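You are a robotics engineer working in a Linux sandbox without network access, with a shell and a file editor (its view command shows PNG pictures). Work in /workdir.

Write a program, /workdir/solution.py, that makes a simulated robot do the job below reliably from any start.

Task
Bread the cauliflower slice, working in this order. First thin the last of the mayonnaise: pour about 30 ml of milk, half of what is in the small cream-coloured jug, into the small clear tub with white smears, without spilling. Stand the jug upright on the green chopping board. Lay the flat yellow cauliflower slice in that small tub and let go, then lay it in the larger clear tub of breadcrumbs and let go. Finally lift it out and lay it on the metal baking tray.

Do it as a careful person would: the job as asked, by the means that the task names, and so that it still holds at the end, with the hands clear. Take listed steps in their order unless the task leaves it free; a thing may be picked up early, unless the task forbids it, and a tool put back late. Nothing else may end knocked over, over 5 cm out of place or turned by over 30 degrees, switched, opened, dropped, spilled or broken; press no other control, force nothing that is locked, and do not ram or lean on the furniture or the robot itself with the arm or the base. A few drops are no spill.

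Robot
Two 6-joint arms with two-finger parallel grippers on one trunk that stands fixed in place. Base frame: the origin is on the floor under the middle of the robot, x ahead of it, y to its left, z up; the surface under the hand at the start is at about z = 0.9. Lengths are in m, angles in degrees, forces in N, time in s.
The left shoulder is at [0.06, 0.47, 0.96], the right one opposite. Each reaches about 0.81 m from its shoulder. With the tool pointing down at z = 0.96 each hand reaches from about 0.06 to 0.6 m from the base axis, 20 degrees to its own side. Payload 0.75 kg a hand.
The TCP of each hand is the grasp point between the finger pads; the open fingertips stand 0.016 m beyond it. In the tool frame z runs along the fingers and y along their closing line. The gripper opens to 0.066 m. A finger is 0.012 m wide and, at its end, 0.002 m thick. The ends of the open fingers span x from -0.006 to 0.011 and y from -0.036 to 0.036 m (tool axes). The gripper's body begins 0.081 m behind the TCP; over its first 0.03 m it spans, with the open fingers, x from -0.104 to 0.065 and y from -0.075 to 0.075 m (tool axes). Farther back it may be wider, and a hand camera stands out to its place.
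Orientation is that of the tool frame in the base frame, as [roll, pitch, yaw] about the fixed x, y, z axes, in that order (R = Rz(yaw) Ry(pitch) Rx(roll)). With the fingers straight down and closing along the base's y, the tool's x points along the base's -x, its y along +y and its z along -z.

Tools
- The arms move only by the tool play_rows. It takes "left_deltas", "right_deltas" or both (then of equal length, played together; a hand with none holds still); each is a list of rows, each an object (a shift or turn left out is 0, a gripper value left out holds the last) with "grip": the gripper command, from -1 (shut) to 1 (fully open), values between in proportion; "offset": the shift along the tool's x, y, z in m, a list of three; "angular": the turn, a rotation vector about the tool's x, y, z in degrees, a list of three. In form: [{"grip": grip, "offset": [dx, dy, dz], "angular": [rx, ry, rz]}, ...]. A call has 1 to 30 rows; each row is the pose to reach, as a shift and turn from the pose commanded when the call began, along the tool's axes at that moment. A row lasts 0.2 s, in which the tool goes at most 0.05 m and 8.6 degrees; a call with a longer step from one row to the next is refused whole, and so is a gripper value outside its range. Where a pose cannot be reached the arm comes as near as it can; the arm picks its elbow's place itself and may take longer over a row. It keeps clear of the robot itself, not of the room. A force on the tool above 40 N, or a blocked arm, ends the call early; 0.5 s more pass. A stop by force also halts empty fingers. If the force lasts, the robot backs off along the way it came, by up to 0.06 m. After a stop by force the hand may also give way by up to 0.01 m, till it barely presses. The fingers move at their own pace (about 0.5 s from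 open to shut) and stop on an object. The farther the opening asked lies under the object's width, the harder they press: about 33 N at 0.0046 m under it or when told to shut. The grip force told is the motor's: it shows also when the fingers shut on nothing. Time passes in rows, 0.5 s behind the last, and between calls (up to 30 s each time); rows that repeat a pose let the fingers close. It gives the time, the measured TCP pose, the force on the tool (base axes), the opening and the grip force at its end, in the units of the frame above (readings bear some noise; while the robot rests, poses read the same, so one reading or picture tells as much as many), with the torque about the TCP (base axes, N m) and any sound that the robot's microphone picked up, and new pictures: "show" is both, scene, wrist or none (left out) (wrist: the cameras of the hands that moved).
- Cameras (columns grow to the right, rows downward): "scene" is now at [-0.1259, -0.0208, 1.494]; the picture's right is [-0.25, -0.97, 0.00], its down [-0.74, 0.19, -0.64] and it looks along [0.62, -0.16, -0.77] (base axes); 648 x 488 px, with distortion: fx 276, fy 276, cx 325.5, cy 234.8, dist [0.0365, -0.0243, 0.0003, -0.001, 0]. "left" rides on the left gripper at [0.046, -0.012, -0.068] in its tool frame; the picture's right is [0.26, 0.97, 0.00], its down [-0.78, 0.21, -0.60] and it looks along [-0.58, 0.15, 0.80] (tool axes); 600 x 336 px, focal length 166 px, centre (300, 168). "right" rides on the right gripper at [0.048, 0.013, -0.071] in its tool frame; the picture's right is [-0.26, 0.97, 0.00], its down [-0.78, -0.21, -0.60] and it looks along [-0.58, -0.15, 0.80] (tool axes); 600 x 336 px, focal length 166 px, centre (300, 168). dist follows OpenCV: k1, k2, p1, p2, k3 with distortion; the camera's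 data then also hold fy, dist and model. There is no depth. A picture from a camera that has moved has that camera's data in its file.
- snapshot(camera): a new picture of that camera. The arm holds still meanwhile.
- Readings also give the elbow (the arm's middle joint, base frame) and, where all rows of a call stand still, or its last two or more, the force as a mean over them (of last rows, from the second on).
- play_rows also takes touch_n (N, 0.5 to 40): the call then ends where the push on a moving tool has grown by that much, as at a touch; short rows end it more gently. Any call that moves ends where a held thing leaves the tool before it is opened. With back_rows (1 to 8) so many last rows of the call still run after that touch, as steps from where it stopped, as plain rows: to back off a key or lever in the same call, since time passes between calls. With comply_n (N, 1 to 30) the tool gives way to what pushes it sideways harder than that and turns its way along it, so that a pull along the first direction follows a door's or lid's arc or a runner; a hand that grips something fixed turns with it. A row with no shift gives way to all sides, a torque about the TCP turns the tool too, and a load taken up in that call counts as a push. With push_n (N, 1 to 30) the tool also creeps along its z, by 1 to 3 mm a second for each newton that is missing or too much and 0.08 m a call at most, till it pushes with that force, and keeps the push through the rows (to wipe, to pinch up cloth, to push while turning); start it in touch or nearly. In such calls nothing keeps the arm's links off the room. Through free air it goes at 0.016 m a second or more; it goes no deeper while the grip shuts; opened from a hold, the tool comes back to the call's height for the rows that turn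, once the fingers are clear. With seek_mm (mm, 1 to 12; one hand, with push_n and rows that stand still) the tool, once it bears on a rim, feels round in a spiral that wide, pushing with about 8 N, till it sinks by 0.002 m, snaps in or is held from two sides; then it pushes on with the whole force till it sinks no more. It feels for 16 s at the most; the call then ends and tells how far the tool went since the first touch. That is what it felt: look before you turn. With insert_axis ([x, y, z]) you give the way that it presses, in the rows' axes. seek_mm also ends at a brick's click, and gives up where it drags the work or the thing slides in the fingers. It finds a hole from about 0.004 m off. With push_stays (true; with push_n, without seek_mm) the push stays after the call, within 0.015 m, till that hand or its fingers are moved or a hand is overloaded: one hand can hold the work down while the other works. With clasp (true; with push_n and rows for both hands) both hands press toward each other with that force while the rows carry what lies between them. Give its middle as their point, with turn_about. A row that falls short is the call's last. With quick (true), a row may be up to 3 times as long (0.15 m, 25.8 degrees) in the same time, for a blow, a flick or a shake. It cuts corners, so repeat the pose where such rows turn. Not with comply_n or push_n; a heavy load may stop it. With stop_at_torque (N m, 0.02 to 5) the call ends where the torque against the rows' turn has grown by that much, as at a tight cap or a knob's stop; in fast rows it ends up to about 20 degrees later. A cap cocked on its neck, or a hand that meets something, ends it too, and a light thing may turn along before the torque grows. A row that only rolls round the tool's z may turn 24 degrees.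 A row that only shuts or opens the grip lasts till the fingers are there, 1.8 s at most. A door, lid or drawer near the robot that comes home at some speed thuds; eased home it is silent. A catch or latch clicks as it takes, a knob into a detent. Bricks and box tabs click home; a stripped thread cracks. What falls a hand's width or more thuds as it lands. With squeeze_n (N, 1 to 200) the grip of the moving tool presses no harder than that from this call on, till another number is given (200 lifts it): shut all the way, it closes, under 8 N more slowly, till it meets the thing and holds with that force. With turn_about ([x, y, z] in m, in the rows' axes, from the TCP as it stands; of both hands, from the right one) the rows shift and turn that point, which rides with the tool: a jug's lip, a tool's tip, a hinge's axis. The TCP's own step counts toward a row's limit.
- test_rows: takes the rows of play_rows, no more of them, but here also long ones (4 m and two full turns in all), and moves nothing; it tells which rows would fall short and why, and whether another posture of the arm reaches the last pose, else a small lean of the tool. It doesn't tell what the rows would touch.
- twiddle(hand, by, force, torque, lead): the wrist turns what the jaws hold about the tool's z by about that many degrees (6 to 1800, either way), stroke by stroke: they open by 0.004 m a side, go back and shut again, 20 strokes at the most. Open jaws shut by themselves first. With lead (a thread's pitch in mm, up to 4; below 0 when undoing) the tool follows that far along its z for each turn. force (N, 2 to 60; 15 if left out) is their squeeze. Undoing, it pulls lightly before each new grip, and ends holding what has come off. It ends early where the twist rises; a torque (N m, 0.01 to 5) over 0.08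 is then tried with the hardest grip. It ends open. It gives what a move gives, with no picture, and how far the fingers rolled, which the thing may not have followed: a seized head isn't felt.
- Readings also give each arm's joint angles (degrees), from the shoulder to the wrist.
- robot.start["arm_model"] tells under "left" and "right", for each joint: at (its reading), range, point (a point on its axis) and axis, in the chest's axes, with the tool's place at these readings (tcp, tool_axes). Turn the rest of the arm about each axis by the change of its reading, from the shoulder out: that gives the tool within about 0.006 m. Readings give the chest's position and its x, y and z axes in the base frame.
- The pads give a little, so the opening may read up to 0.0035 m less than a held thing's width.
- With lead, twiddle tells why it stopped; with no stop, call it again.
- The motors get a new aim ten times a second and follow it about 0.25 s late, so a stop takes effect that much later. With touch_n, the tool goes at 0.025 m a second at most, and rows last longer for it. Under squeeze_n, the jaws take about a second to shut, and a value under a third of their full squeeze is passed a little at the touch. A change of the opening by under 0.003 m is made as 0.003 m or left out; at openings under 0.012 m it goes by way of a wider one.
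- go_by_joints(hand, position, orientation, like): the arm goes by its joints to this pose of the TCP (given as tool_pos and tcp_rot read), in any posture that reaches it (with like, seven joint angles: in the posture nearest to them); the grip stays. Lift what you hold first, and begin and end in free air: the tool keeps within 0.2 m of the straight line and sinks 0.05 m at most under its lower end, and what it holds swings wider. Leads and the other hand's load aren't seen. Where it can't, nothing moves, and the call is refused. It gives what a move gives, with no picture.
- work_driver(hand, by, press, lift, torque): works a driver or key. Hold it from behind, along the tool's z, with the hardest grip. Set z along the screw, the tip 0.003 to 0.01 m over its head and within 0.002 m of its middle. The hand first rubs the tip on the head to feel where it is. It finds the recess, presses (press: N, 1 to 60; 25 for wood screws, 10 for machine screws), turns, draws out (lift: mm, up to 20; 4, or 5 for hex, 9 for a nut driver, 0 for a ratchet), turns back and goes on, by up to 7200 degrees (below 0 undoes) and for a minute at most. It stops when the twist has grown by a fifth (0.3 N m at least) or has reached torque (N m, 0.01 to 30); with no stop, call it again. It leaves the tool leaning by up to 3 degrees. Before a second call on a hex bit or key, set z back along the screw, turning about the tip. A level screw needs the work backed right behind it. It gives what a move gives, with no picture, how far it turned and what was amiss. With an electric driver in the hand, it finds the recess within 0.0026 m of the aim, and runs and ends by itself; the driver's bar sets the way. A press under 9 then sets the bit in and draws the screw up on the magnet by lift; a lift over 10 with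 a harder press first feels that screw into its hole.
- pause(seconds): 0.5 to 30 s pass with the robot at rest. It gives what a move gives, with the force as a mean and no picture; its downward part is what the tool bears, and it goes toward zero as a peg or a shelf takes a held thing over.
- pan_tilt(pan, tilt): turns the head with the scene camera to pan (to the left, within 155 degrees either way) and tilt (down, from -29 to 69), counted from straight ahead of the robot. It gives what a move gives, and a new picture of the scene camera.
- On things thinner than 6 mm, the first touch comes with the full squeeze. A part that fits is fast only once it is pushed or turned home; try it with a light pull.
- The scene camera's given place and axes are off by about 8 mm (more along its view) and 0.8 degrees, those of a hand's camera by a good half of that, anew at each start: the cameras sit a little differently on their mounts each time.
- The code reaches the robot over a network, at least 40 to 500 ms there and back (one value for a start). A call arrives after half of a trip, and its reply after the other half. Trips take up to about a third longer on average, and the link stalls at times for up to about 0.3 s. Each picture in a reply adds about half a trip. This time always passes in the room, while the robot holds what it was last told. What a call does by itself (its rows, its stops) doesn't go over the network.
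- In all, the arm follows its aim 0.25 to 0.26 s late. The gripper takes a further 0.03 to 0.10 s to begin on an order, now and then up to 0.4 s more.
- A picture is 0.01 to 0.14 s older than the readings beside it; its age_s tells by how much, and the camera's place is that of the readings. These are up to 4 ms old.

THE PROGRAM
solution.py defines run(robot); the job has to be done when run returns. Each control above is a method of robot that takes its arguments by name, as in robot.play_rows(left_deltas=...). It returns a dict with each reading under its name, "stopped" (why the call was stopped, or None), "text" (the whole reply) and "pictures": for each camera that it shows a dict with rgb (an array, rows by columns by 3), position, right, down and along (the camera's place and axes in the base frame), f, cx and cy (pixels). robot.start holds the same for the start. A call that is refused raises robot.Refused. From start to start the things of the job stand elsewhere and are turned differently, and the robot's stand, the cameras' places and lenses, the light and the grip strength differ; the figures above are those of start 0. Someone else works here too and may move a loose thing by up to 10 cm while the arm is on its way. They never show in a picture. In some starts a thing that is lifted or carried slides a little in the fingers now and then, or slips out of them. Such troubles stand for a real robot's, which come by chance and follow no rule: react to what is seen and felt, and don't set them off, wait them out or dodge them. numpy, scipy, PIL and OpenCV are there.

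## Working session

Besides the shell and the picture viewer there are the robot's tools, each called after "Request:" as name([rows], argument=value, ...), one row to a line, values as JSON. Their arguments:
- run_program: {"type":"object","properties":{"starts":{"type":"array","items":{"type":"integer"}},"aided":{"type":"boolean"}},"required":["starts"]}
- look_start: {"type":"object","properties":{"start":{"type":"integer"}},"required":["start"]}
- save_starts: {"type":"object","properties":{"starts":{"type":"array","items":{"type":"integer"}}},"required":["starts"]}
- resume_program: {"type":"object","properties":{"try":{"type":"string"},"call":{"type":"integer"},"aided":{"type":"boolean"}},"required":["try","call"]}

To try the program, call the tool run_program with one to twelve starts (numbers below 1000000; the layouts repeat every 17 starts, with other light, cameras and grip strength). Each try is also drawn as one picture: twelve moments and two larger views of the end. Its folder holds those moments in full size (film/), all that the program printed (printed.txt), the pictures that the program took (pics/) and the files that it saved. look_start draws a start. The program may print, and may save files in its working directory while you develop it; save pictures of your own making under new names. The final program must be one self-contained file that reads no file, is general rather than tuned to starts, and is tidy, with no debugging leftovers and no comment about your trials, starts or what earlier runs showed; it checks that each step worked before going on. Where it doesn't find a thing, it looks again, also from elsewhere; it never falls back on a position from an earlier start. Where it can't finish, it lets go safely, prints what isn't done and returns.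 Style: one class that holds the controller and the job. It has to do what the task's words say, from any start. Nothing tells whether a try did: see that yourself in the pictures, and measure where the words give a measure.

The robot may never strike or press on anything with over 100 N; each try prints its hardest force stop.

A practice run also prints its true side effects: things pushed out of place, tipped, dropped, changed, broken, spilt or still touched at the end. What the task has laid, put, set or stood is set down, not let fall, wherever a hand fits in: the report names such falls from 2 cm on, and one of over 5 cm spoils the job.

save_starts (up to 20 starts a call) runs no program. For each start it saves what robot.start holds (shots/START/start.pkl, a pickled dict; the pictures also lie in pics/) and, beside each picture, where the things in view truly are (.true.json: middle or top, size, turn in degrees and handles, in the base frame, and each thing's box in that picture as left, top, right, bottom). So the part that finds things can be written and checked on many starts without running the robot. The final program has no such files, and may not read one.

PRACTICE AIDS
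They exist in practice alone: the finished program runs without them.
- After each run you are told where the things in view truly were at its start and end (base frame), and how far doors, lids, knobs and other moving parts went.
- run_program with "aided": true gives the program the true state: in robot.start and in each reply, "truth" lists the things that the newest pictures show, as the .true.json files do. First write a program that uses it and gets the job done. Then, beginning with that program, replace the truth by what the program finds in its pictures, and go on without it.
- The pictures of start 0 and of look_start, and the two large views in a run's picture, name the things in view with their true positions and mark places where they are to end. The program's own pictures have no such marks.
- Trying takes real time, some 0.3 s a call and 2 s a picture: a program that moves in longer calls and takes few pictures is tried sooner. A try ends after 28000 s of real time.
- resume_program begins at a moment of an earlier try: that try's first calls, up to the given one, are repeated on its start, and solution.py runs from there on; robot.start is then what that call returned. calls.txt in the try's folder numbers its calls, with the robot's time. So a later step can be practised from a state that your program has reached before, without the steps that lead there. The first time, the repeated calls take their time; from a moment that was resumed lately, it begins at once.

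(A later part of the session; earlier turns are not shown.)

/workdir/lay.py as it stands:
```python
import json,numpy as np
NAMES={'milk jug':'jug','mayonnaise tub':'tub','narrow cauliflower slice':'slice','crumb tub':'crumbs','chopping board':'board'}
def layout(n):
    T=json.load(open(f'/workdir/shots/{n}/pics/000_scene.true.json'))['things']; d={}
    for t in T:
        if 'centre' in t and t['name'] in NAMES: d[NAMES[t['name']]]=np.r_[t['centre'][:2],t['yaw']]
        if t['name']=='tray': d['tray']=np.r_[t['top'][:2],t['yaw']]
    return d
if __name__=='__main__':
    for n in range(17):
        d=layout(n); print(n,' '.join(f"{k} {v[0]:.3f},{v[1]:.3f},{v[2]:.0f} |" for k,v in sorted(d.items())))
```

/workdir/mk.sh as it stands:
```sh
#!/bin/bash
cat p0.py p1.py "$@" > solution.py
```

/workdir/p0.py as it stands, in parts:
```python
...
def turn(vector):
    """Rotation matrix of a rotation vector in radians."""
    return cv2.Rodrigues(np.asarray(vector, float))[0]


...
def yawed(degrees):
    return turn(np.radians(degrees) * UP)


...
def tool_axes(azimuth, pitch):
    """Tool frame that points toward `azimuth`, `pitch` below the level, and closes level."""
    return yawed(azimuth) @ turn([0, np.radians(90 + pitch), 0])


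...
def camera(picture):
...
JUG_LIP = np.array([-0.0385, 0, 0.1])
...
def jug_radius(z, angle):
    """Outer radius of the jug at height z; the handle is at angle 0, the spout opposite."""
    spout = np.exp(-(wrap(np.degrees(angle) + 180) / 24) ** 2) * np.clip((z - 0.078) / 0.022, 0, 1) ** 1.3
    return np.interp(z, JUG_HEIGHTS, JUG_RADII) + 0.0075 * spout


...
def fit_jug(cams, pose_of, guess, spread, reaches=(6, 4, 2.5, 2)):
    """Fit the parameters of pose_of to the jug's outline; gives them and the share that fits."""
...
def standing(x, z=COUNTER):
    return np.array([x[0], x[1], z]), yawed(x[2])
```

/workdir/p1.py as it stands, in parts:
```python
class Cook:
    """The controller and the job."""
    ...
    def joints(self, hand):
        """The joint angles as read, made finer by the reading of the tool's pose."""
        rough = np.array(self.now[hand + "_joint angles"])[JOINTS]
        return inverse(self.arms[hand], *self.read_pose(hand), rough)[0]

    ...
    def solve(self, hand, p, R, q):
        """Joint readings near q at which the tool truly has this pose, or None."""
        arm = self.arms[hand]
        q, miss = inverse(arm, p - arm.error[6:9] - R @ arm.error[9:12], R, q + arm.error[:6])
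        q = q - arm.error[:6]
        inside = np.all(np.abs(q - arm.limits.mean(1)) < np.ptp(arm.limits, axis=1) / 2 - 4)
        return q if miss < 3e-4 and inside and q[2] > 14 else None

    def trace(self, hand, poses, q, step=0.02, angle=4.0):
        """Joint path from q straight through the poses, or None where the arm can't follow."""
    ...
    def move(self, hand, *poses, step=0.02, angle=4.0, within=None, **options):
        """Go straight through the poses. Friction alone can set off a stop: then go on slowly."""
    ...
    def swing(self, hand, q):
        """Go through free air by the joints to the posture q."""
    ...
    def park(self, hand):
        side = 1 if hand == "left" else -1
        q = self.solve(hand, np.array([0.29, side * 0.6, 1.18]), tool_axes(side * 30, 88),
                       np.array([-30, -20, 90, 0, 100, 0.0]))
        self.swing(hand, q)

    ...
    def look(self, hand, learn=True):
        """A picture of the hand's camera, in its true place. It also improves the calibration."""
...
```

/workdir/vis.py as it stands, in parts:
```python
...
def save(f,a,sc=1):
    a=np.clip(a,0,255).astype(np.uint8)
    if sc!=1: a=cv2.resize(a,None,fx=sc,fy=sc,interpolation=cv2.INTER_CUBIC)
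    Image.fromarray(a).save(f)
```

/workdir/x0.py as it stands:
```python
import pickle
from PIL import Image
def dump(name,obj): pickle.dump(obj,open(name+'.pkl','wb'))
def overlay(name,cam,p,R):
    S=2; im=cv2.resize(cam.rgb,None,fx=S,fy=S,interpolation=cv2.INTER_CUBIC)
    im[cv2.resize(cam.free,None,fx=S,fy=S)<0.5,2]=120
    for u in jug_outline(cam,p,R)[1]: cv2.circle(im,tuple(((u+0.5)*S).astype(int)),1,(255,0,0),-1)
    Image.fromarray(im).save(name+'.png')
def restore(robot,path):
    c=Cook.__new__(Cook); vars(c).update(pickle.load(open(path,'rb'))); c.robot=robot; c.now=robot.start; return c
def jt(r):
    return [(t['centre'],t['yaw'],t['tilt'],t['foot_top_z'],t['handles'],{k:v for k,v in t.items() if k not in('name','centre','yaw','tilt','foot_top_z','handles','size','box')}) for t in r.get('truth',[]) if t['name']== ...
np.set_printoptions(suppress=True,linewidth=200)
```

Request:
resume_program(try="005_start0", call=34, aided=true)

```text
start 0: the program ran to its end; ended at 150 s after 67 calls; force stops 1, the hardest at 40 N; side effects: milk jug is still touched; picture: runs/009_start0/film.png
truly, at the start (base frame, m): milk jug middle [0.518, -0.04, 0.95], turned 0.0 degrees; mayonnaise tub middle [0.42, -0.17, 0.92], turned -90.0 degrees; chopping board top [0.388, 0.211, 0.907], turned 16.0 degrees; narrow cauliflower slice middle [0.3, -0.01, 0.908], turned 67.0 degrees; mayo tub top [0.42, -0.17, 0.904], turned -90.0 degrees; crumb tub top [0.336, -0.48, 0.904], turned -87.0 degrees; tray top [0.67, -0.25, 0.904], turned -90.0 degrees; crumb tub middle [0.336, -0.48, 0.926], turned -87.0 degrees; chopping board middle [0.388, 0.211, 0.903], turned 16.0 degrees; top right drawer unit drawer middle [0.459, -0.4, 0.781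], slid to 0.0 (shut 0.0, open 0.475)
truly, at the end (base frame, m): milk jug middle [0.411, -0.228, 1.02], turned -95.0 degrees; mayonnaise tub middle [0.42, -0.17, 0.92], turned -90.0 degrees; chopping board top [0.388, 0.211, 0.907], turned 16.0 degrees; narrow cauliflower slice middle [0.3, -0.01, 0.908], turned 67.0 degrees; mayo tub top [0.42, -0.17, 0.904], turned -90.0 degrees; tray top [0.67, -0.25, 0.904], turned -90.0 degrees; crumb tub middle [0.336, -0.48, 0.926], turned -87.0 degrees; top right drawer unit drawer middle [0.459, -0.4, 0.781], slid to 0.0 (shut 0.0, open 0.475); baking tray middle [0.67, -0.25, 0.909], turned -90.0 degrees; chopping board middle [0.388, 0.211, 0.903], turned 16.0 degrees; herb jar lid middle [0.73, 0.05, 1.028], turned -90.0 degrees; herb jar middle [0.73, 0.05, 0.967], turned -90.0 degrees; second right drawer unit drawer middle [0.459, -0.4, 0.637], slid to 0.0 (shut 0.0, open 0.475)
truly, parts that move: top right drawer unit drawer slides from 0 (shut) to 475 (open) mm: 0 at the start, 0 to 0 on the way, 0 at the end; second right drawer unit drawer slides from 0 (shut) to 475 (open) mm: 0 at the start, 0 to 0 on the way, 0 at the end
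[([0.525, -0.036, 1.05], 5.0, 20, [0.98, 1.121], [[0.571, -0.03, 1.079]], {})] 0.0094 [ 0.57194646 -0.04244516  1.07977316]
72.8 STOP stopped in row 3 (right hand): the force on the tool passed its limit at 40 N (the readings are from after the stop); the commanded pose is now the measured one [-18.1, -7.6, -8.0]
[ 52.26675716 -15.86025348 104.64235739 -57.12095255  65.6162443   90.70516442]
0 [([0.408, -0.241, 1.031], -95.0, 20, [0.961, 1.101], [[0.406, -0.288, 1.06]], {})] 0.0094 [ 53. -10. 123. -69.  63. 102.] ]
stops so far: 1, the hardest at 40 N
20 [([0.407, -0.257, 1.006], -93.0, 38, [0.926, 1.085], [[0.407, -0.292, 1.048]], {})] 0.0094 [ 55.  -4. 121. -71.  72.  90.] ]
stops so far: 1, the hardest at 40 N
30 [([0.404, -0.263, 1.001], -93.0, 47, [0.92, 1.082], [[0.406, -0.291, 1.048]], {})] 0.0094 [ 56.  -1. 119. -72.  77.  84.] ]
stops so far: 1, the hardest at 40 N
35 [([0.405, -0.265, 1.0], -92.0, 52, [0.919, 1.081], [[0.408, -0.289, 1.05]], {})] 0.0094 [ 56.   0. 118. -72.  79.  80.] ]
stops so far: 1, the hardest at 40 N
40 [([0.405, -0.266, 0.995], -91.0, 57, [0.915, 1.076], [[0.408, -0.285, 1.047]], {})] 0.0094 [ 57.   3. 117. -73.  81.  77.] ]
stops so far: 1, the hardest at 40 N
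45 [([0.405, -0.267, 0.997], -89.0, 62, [0.918, 1.076], [[0.409, -0.282, 1.05]], {})] 0.0094 [ 58.   4. 116. -74.  83.  73.] ]
stops so far: 1, the hardest at 40 N
50 [([0.404, -0.267, 1.001], -87.0, 67, [0.924, 1.078], [[0.409, -0.277, 1.055]], {})] 0.0094 [ 58.   6. 114. -75.  86.  68.] ]
stops so far: 1, the hardest at 40 N
55 [([0.405, -0.265, 1.008], -84.0, 72, [0.933, 1.082], [[0.411, -0.271, 1.062]], {})] 0.0094 [ 59.   7. 112. -76.  88.  63.] ]
stops so far: 1, the hardest at 40 N
60 [([0.405, -0.262, 1.017], -80.0, 76, [0.945, 1.089], [[0.412, -0.263, 1.072]], {})] 0.0094 [ 59.   8. 110. -77.  90.  58.] ]
stops so far: 1, the hardest at 40 N
63 [([0.406, -0.262, 1.022], -76.0, 79, [0.952, 1.092], [[0.413, -0.26, 1.077]], {})] 0.0094 [ 59.   9. 109. -78.  91.  55.] ]
stops so far: 1, the hardest at 40 N
66 [([0.406, -0.26, 1.026], -69.0, 82, [0.958, 1.093], [[0.413, -0.256, 1.08]], {})] 0.0094 [ 60.  10. 108. -79.  93.  52.] ]
stops so far: 1, the hardest at 40 N
[([0.411, -0.228, 1.02], -95.0, 11, [0.959, 1.082], [[0.408, -0.28, 1.04]], {})]
```

```bash
cd /workdir && ls runs/009_start0/pics | grep png | tr '\n' ' '; cat mont.py
```

```text
045_scene.png 047_scene.png 061_scene.png 062_left.png 063_right.png 066_scene.png 067_left.png 068_right.png 071_scene.png 072_left.png 073_right.png 076_scene.png 077_left.png 078_right.png 081_scene.png 082_left.png 083_right.png 086_scene.png 087_left.png 088_right.png 091_scene.png 092_left.png 093_right.png 096_scene.png 097_left.png 098_right.png 101_scene.png 102_left.png 103_right.png 106_scene.png 107_left.png 108_right.png 111_scene.png 112_left.png 113_right.png 115_scene.png 116_left.png import sys,glob
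from PIL import Image, ImageDraw
out=sys.argv[1]; cols=int(sys.argv[2]); sc=float(sys.argv[3]); fs=sys.argv[4:]
ims=[Image.open(f).convert('RGB') for f in fs]
w=int(max(i.width for i in ims)*sc); h=int(max(i.height for i in ims)*sc)
W=Image.new('RGB',(w*cols,h*((len(ims)+cols-1)//cols)))
for k,(i,f) in enumerate(zip(ims,fs)):
    i=i.resize((int(i.width*sc),int(i.height*sc)),Image.BICUBIC); ImageDraw.Draw(i).text((3,3),f.split('/')[-1],fill=(255,0,255))
    W.paste(i,((k%cols)*w,(k//cols)*h))
W.save(out)
```

View /workdir/runs/009_start0/film.png

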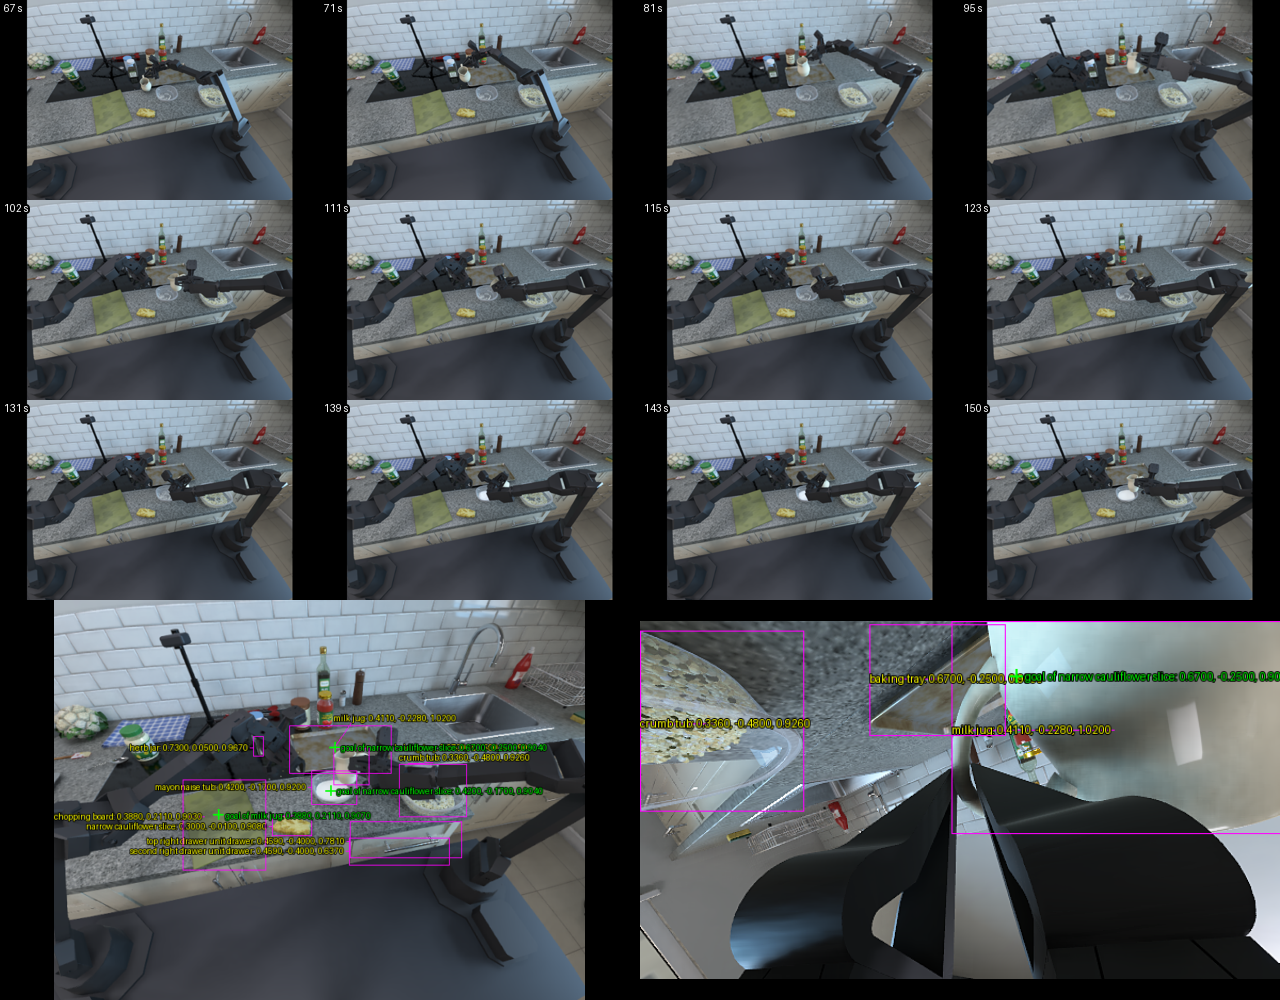

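```bash
cd /workdir && P=runs/009_start0/pics; python3 mont.py v/a.png 2 1.25 $P/062_left.png $P/087_left.png $P/092_left.png $P/097_left.png $P/102_left.png $P/107_left.png $P/112_left.png $P/116_left.png; python3 mont.py v/b.png 2 1.1 $P/063_right.png $P/088_right.png  $P/098_right.png $P/103_right.png $P/108_right.png $P/113_right.png
```

```text
(no output)
```

View /workdir/v/a.png

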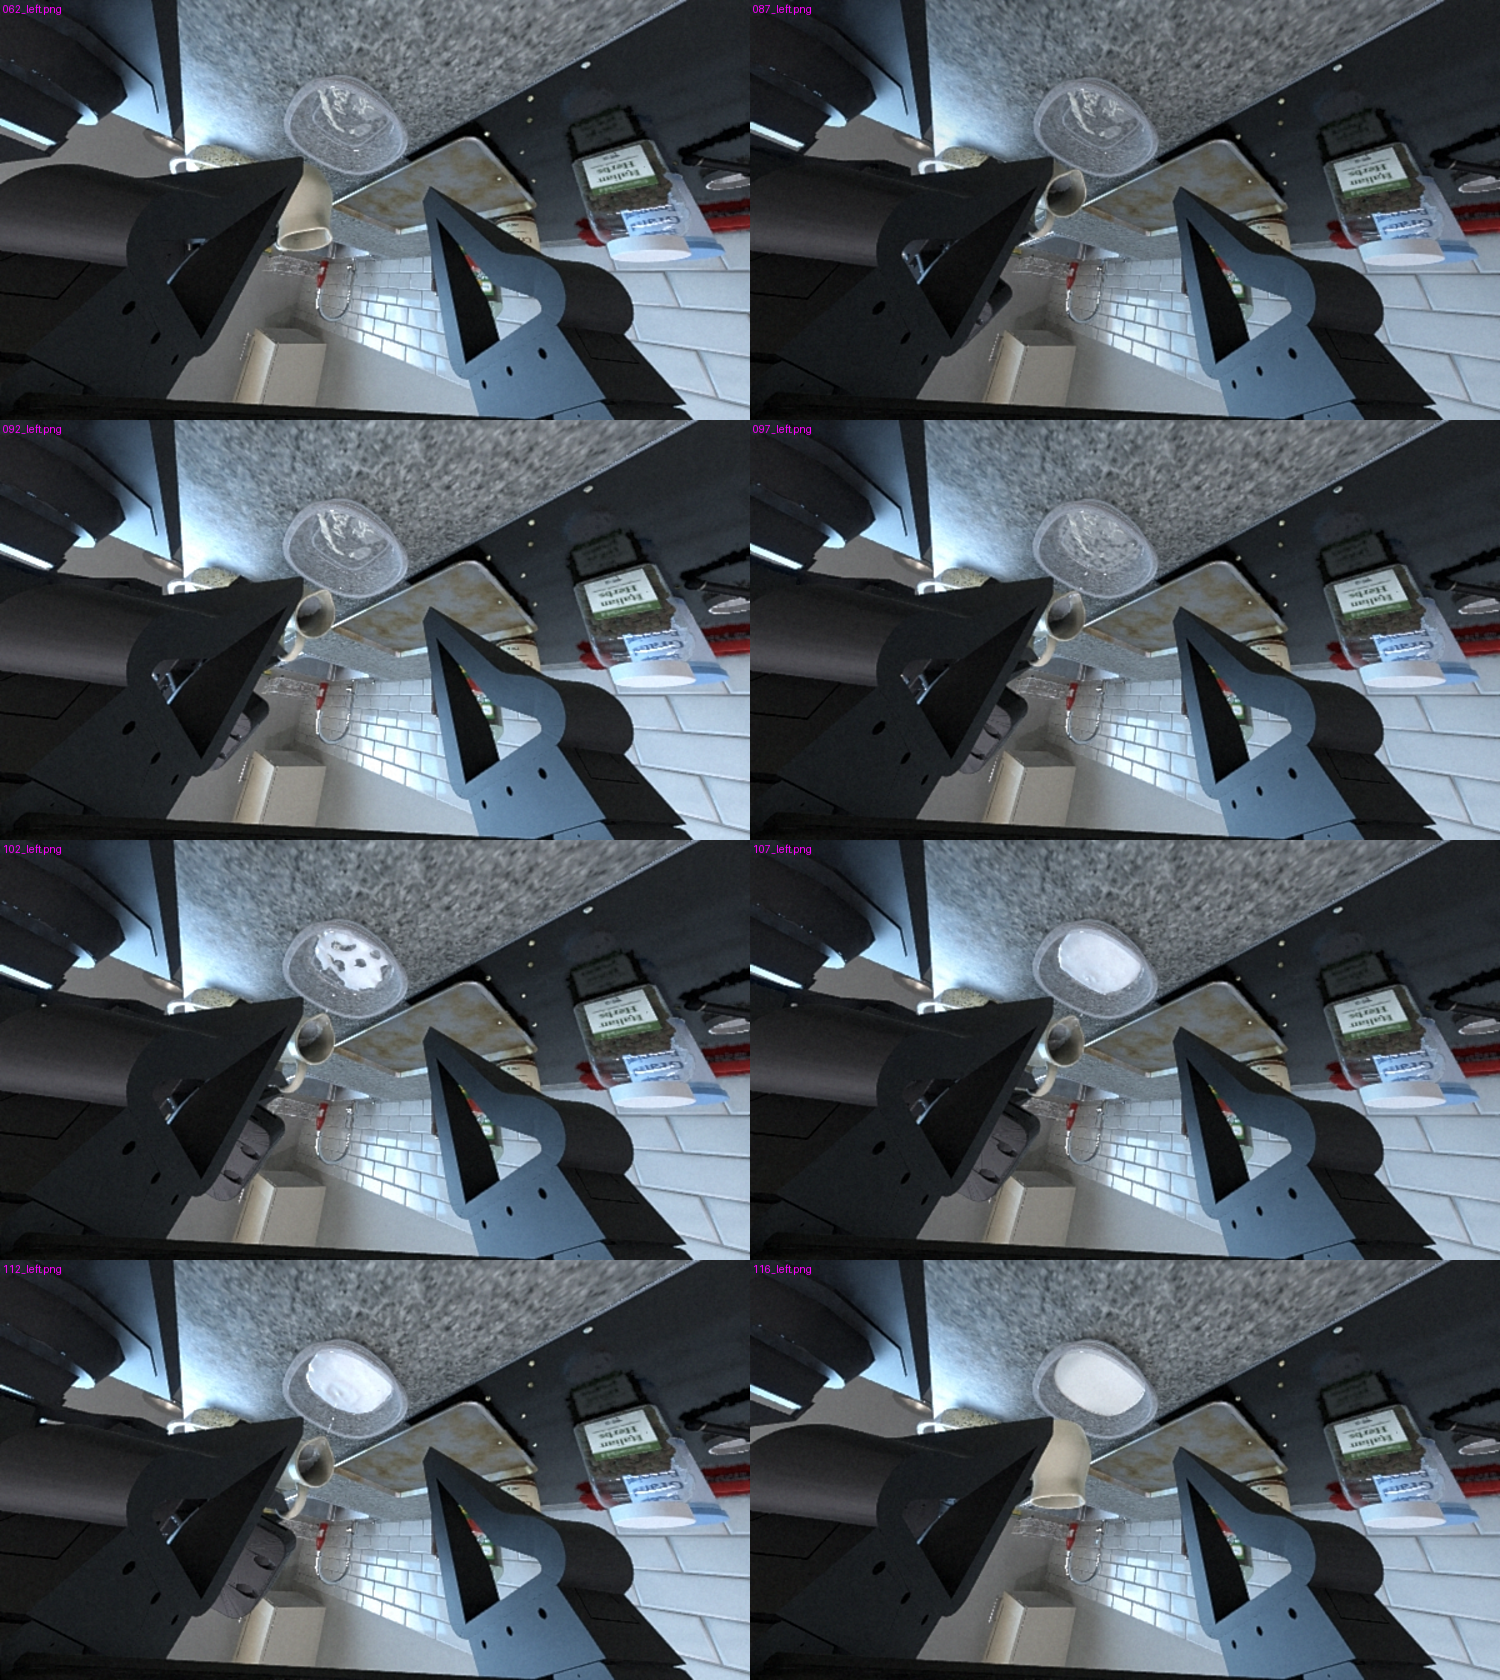

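View /workdir/v/b.png

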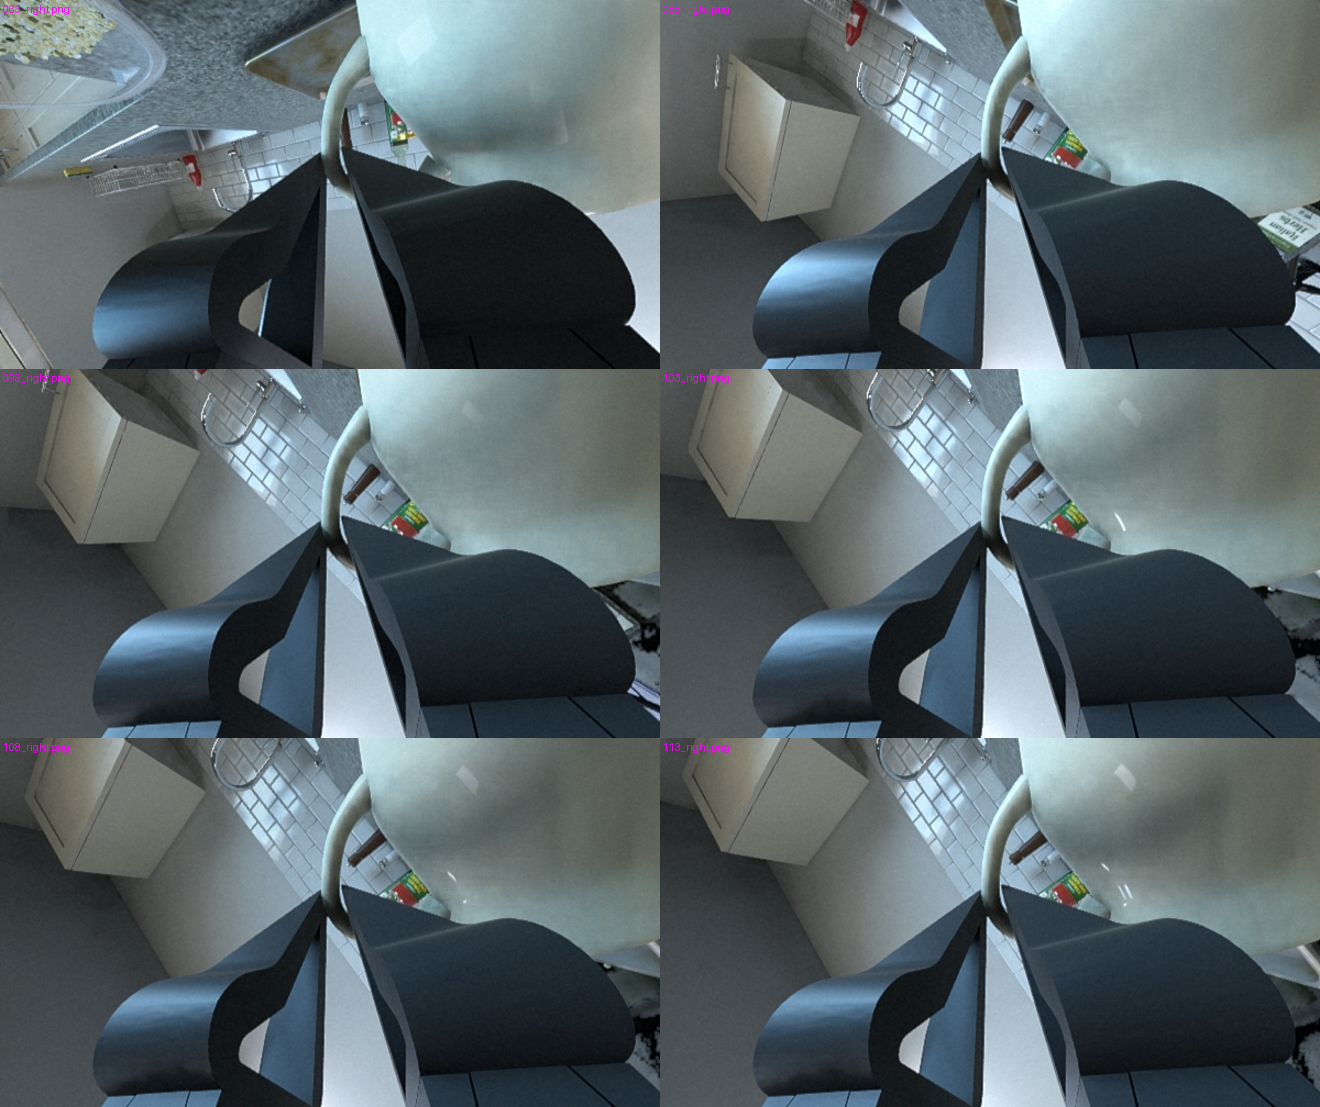

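```bash
cd /workdir && cat > crop.py <<'E'
import sys
from PIL import Image, ImageDraw
out=sys.argv[1]; cols=int(sys.argv[2]); sc=float(sys.argv[3]); box=tuple(map(int,sys.argv[4].split(','))); fs=sys.argv[5:]
ims=[Image.open(f).convert('RGB').crop(box) for f in fs]
w=int(ims[0].width*sc); h=int(ims[0].height*sc)
W=Image.new('RGB',(w*cols,h*((len(ims)+cols-1)//cols)))
for k,(i,f) in enumerate(zip(ims,fs)):
    i=i.resize((w,h),Image.BICUBIC); ImageDraw.Draw(i).text((3,3),f.split('/')[-1],fill=(255,0,255))
    W.paste(i,((k%cols)*w,(k//cols)*h))
W.save(out)
E
P=runs/009_start0/pics; python3 crop.py v/a.png 4 3.3 215,50,335,200 $P/082_left.png $P/087_left.png $P/092_left.png $P/097_left.png $P/102_left.png $P/107_left.png $P/112_left.png $P/116_left.png; python3 crop.py v/b.png 4 3.3 270,150,390,270 $P/061_scene.png $P/086_scene.png $P/091_scene.png $P/096_scene.png $P/101_scene.png $P/106_scene.png $P/111_scene.png $P/115_scene.png; cat $P/115_scene.true.json | head -c 1500; tail -32 runs/009_start0/calls.txt
```

```text
70 122.9 s pause
71 123.1 s snapshot
72 123.4 s snapshot
73 123.7 s snapshot
74 125.3 s play_rows
75 127.0 s pause
76 127.2 s snapshot
77 127.5 s snapshot
78 127.8 s snapshot
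79 129.2 s play_rows
80 130.9 s pause
81 131.1 s snapshot
82 131.4 s snapshot
83 131.7 s snapshot
84 133.2 s play_rows
85 134.8 s pause
86 135.1 s snapshot
87 135.3 s snapshot
88 135.6 s snapshot
89 136.9 s play_rows
90 138.6 s pause
91 138.8 s snapshot
92 139.1 s snapshot
93 139.4 s snapshot
94 140.7 s play_rows
95 142.4 s pause
96 142.6 s snapshot
97 142.9 s snapshot
98 143.2 s snapshot
99 149.4 s play_rows
100 149.6 s snapshot
101 149.9 s snapshotcat: runs/009_start0/pics/115_scene.true.json: No such file or directory
```

View /workdir/v/a.png

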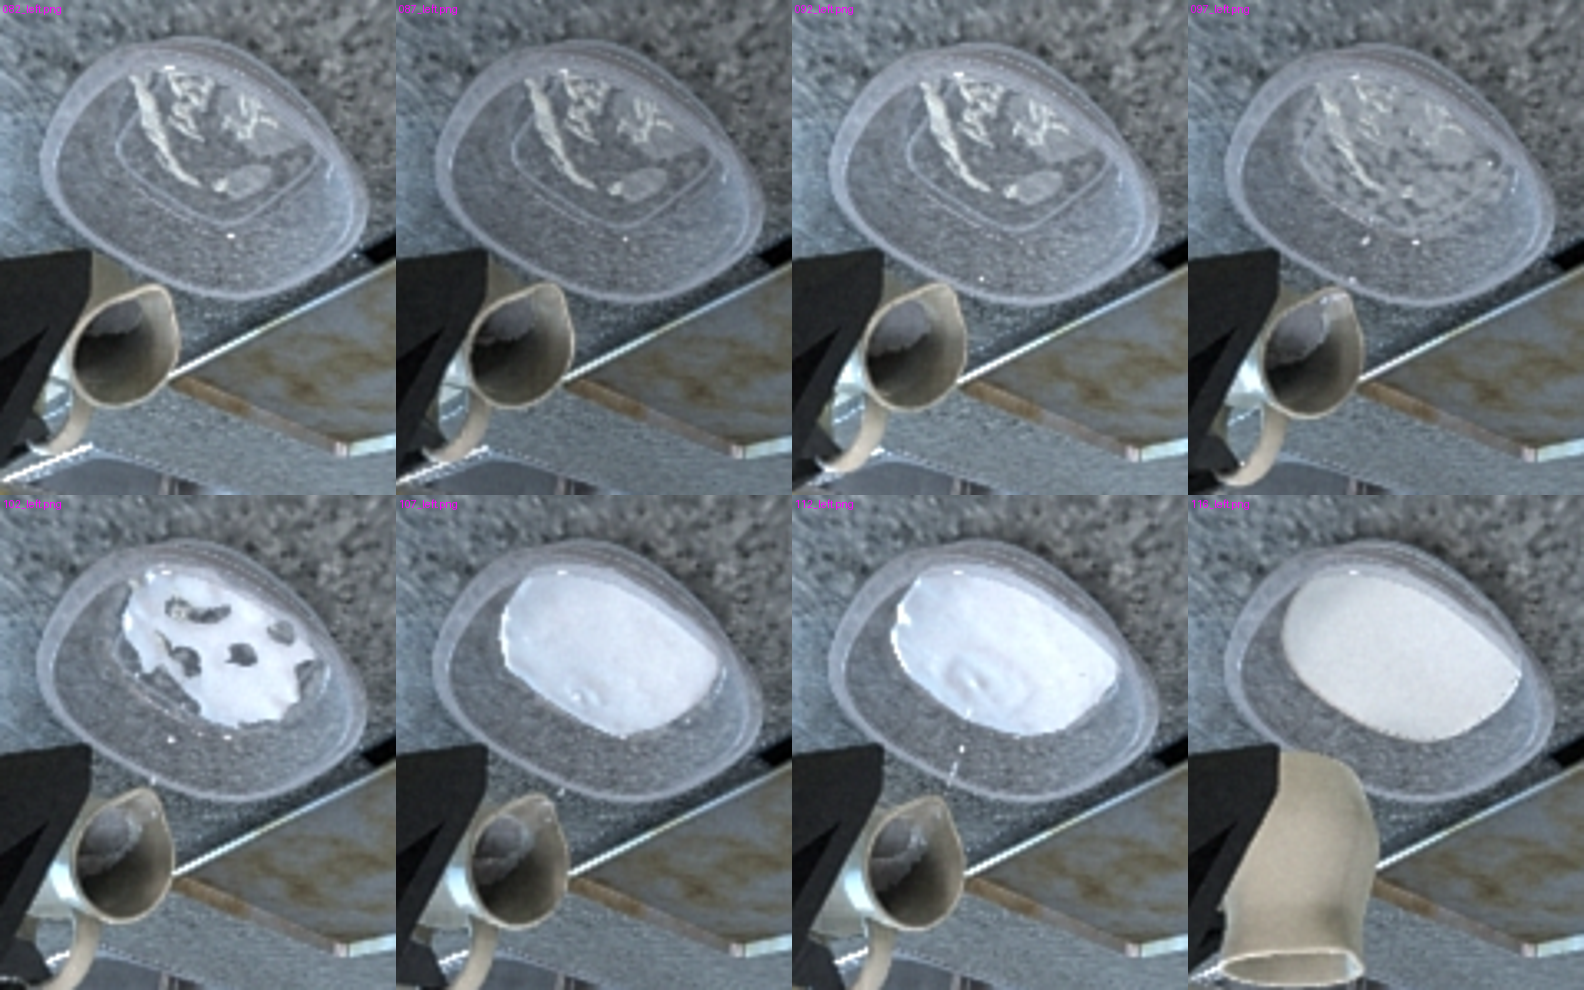

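View /workdir/v/b.png

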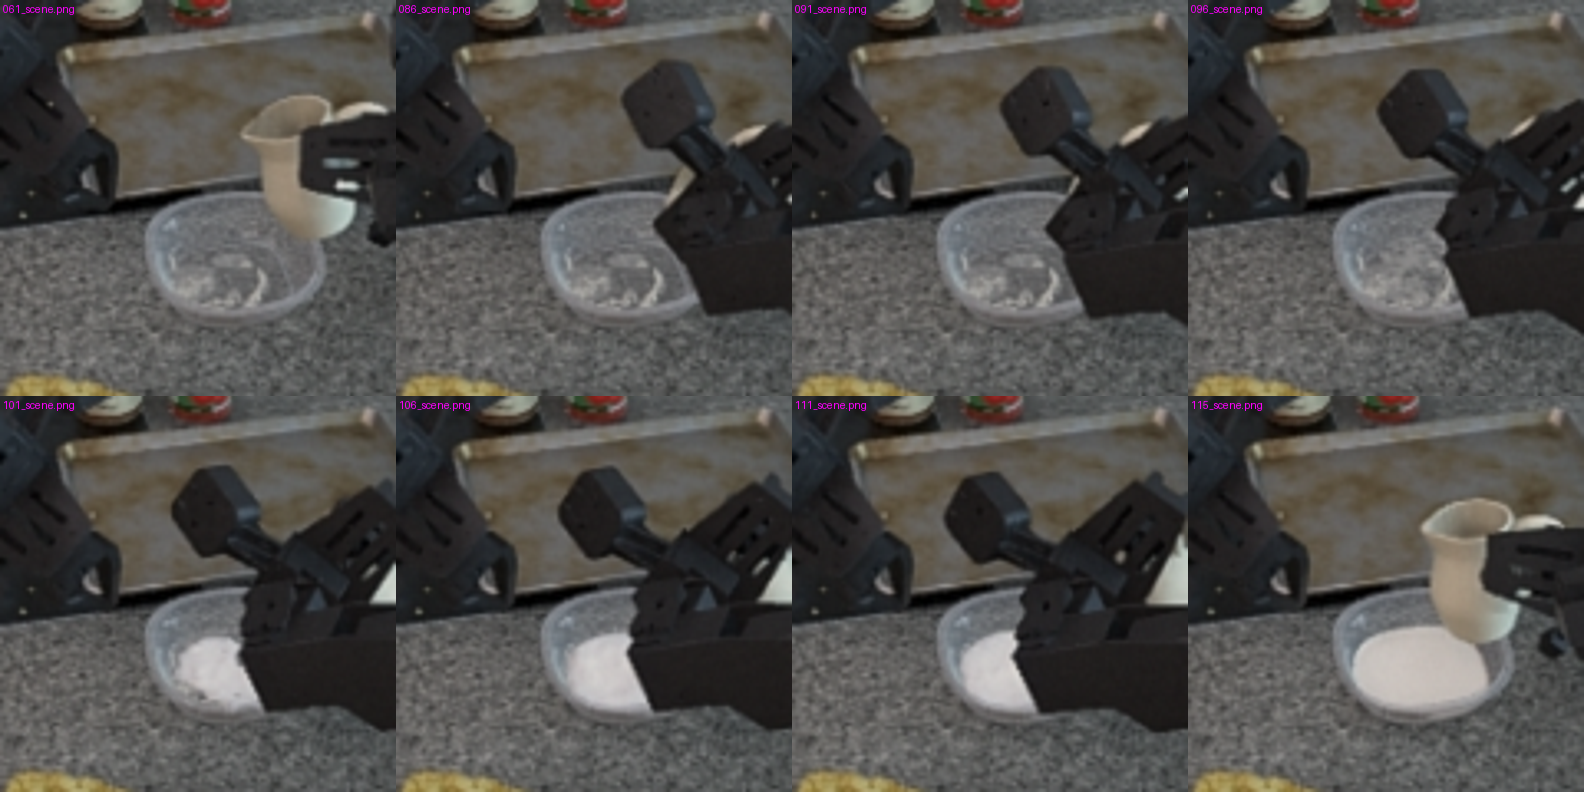

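```bash
cd /workdir
cat > t3.py <<'E'
exec(open('p0.py').read())
def volume(tilt,wall=0.003,floor=0.004,side=0):
    g=0.001
    x,y,z=np.meshgrid(np.arange(-.04,.04,g)+g/2,np.arange(-.04,.04,g)+g/2,np.arange(floor,.1,g)+g/2,indexing='ij')
    ins=np.hypot(x,y)<jug_radius(z,np.arctan2(y,x))-wall
    P=np.stack([x[ins],y[ins],z[ins]],1)
    out=[]
    for t in tilt:
        t=np.radians(t); up=np.array([np.sin(t),0,np.cos(t)])
        zz=np.linspace(0.06,0.1,41); lip=(np.stack([-(jug_radius(zz,np.pi)-wall),0*zz,zz],1)@up).max()
        out.append(((P@up)<lip).sum()*g**3*1e6)
    return np.round(out,1)
T=np.arange(60,101,2); print(T)
for w in (0.002,0.003,0.004): print(w,volume(T,w))
E
python3 t3.py
cat > t2.py <<'E'
exec(open('p0.py').read()+open('p1.py').read()+open('x0.py').read())
from lay import layout
c=restore(Record(start=None),'/workdir/runs/005_start0/state.pkl'); h='right'
c.arms[h].error[:]=0
for pitch in (25,):
  for sag in (20,):
    R0=tool_axes(85,pitch); G=np.array([0.068,0,0.064])
    S=turn([0,np.radians(sag),0])   # hand relative to the jug after the sag
    Rg=S@R0; lip=Rg.T@(JUG_LIP-G)
    def pose(L,yaw,tilt):
        Rt=yawed(yaw)@turn([0,-np.radians(tilt),0])@Rg; return L-Rt@lip,Rt
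    for tub in [(0.42,-0.17),(0.301,-0.177),(0.5,-0.3),(0.32,-0.3),(0.5,-0.12)]:
        for yaw in (-40,-30,-20,-10,0,20):
            L=np.r_[tub,1.07]+yawed(yaw)@[0.02,0,0]
            q=c.solve(h,*pose(L,yaw,0),np.array([25,30,70,-110,-56,90.]))
            if q is None: print(pitch,tub,yaw,'none'); continue
            P=c.trace(h,[pose(np.r_[L[:2],z],yaw,t) for t,z in[(35,1.0),(60,0.97),(95,0.97)]],q)
            if P is None: print(pitch,tub,yaw,np.round(q),'fail'); continue
            print(pitch,tub,yaw,np.round(q),np.round(P[-1]),'minw',np.round(P[:,4].max()),'step',np.round(np.abs(np.diff(P,axis=0)).max()),np.round(P[:,3].min()))
E
python3 t2.py
```

```text
[ 60  62  64  66  68  70  72  74  76  78  80  82  84  86  88  90  92  94
  96  98 100]
0.002 [109.5  97.5  86.8  77.2  68.2  60.   52.8  46.4  40.2  34.   28.5  23.2
  18.6  14.5  10.8   8.4   5.8   4.2   3.1   2.7   2.6]
0.003 [106.7  95.2  84.9  75.6  66.8  58.8  51.8  45.5  39.4  33.5  28.1  22.9
  18.3  14.3  10.7   8.2   5.7   4.1   3.1   2.6   2.5]
0.004 [103.8  92.8  82.9  73.9  65.3  57.5  50.7  44.6  38.7  32.8  27.5  22.4
  18.   14.   10.5   8.1   5.6   4.    3.    2.6   2.5]
25 (0.42, -0.17) -40 [ 12.   6. 110. -98. -39. 101.] [ 41.  -3. 129.  28. -38. -97.] minw -15.0 step 13.0 -97.0
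25 (0.42, -0.17) -30 [  11.   13.  101. -103.  -49.  102.] [ 35.  -3. 129.   0. -34. -75.] minw -22.0 step 10.0 -103.0
25 (0.42, -0.17) -20 [  11.   20.   91. -108.  -58.  103.] [ 29.  -1. 127. -27. -37. -53.] minw -30.0 step 8.0 -107.0
25 (0.42, -0.17) -10 [  12.   27.   79. -111.  -68.  104.] [ 24.   2. 123. -48. -43. -37.] minw -39.0 step 7.0 -111.0
25 (0.42, -0.17) 0 [  13.   35.   66. -114.  -78.  106.] [ 20.   6. 117. -62. -52. -27.] minw -49.0 step 6.0 -114.0
25 (0.42, -0.17) 20 [  18.   58.   22. -114. -100.  118.] [ 17.  16. 103. -80. -70. -15.] minw -67.0 step 6.0 -115.0
25 (0.301, -0.177) -40 [ 16. -15. 134. -93. -35.  96.] [  62.  -18.  145.   54.  -49. -115.] minw -11.0 step 20.0 -92.0
25 (0.301, -0.177) -30 [ 14.  -8. 127. -97. -45.  95.] [ 53. -20. 146.  31. -38. -99.] minw -18.0 step 13.0 -97.0
25 (0.301, -0.177) -20 [  14.   -1.  119. -102.  -54.   94.] [ 44. -20. 146.  -1. -34. -73.] minw -26.0 step 9.0 -101.0
25 (0.301, -0.177) -10 [  15.    6.  110. -106.  -62.   94.] [ 36. -17. 144. -31. -39. -50.] minw -35.0 step 7.0 -105.0
25 (0.301, -0.177) 0 [  16.   13.  101. -109.  -70.   94.] [ 29. -13. 140. -51. -48. -36.] minw -45.0 step 6.0 -109.0
25 (0.301, -0.177) 20 [  22.   25.   82. -115.  -85.   95.] [ 23.  -3. 129. -74. -67. -23.] minw -63.0 step 5.0 -115.0
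25 (0.5, -0.3) -40 [  -8.   19.   91. -107.  -57.  103.] [ 11.  -1. 126. -23. -36. -55.] minw -29.0 step 8.0 -107.0
25 (0.5, -0.3) -30 [  -7.   26.   80. -111.  -67.  105.] [  6.   2. 123. -45. -42. -39.] minw -38.0 step 7.0 -111.0
25 (0.5, -0.3) -20 [  -5.   34.   67. -114.  -76.  106.] [  2.   6. 117. -60. -51. -28.] minw -47.0 step 6.0 -113.0
25 (0.5, -0.3) -10 [  -3.   43.   51. -115.  -86.  110.] [ -0.  11. 111. -71. -59. -21.] minw -57.0 step 6.0 -115.0
25 (0.5, -0.3) 0 [  -1.   57.   24. -114.  -99.  118.] [ -1.  16. 103. -79. -68. -15.] minw -66.0 step 6.0 -115.0
25 (0.5, -0.3) 20 none
25 (0.32, -0.3) -40 [ -13.  -12.  131. -103.  -59.   92.] [ 27. -37. 157.   4. -28. -78.] minw -24.0 step 11.0 -103.0
25 (0.32, -0.3) -30 [ -11.   -5.  124. -107.  -66.   90.] [ 14. -33. 155. -37. -36. -43.] minw -35.0 step 7.0 -106.0
25 (0.32, -0.3) -20 [  -8.    2.  116. -110.  -73.   89.] [  5. -28. 152. -58. -49. -30.] minw -48.0 step 5.0 -109.0
25 (0.32, -0.3) -10 [  -5.    8.  108. -113.  -79.   89.] [ -0. -21. 147. -69. -61. -25.] minw -58.0 step 5.0 -112.0
25 (0.32, -0.3) 0 [  -1.   13.  101. -115.  -85.   88.] [ -3. -15. 142. -77. -71. -23.] minw -66.0 step 5.0 -115.0
25 (0.32, -0.3) 20 [   6.   23.   85. -120.  -98.   88.] [ -3.  -3. 129. -90. -87. -20.] minw -80.0 step 5.0 -119.0
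25 (0.5, -0.12) -40 [  16.   21.   88. -107.  -36.  114.] [ 39.  12. 109.  28. -32. -98.] minw -9.0 step 19.0 -107.0
25 (0.5, -0.12) -30 [  15.   29.   76. -111.  -48.  115.] [ 34.  13. 108.  -1. -29. -73.] minw -17.0 step 13.0 -111.0
25 (0.5, -0.12) -20 [  15.   38.   60. -114.  -59.  118.] [ 30.  15. 105. -30. -31. -49.] minw -25.0 step 10.0 -115.0
25 (0.5, -0.12) -10 [  15.   50.   39. -117.  -72.  123.] [ 26.  18. 101. -51. -38. -31.] minw -35.0 step 8.0 -117.0
25 (0.5, -0.12) 0 none
25 (0.5, -0.12) 20 none
```

```bash
cd /workdir && cat > x4.py <<'E'
def run(robot):
    c=Cook(robot); h='right'
    T={t['name']:t for t in robot.start['truth'] if 'centre' in t}
    c.park('left'); c.park('right')
    c.now=robot.pan_tilt(pan=-12,tilt=47); c.map=camera(c.now['pictures']['scene'])
    jug=np.r_[np.array(T['milk jug']['centre'][:2])-[0.02,0],0]
    c.move(h,(np.array([0.36,-0.4,1.1]),tool_axes(10,100)),step=0.035); c.look(h)
    c.move(h,(np.array([0.34,-0.12,1.08]),tool_axes(10,85)),step=0.035); v1=c.look(h)
    c.move(h,(np.array([0.34,-0.22,1.12]),tool_axes(75,85)),step=0.035); c.look(h)
    J=standing(jug)[0]
    p,R=J+[0.0,-0.12,0.2],tool_axes(80,55)
    c.swing(h,c.solve(h,p,R,np.array([25,30,70,-110,-56,90.]))); print(c.joints(h),c.now['text']); c.look(h)
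    c.move(h,(J+[0.02,-0.09,0.14],tool_axes(80,55)),step=0.035); v2=c.look(h)
    jug,sh=fit_jug([v1,v2],standing,jug,np.array([0.02,0.02,30])); print('jug',jug,sh)
    J,RJ=standing(jug); R=RJ@tool_axes(85,25); G=J+RJ@[0.068,0.0,0.064]
    c.move(h,(G-0.06*R[:,2],R),within=0.002); v3=c.look(h)
    jug,sh=fit_jug([v2,v3],standing,jug,np.array([0.02,0.02,30])); print('jug',jug,sh)
    c.robot=None; dump('state',vars(c)); dump('jug',jug)
E
./mk.sh x0.py x4.py
```

```text
(no output)
```

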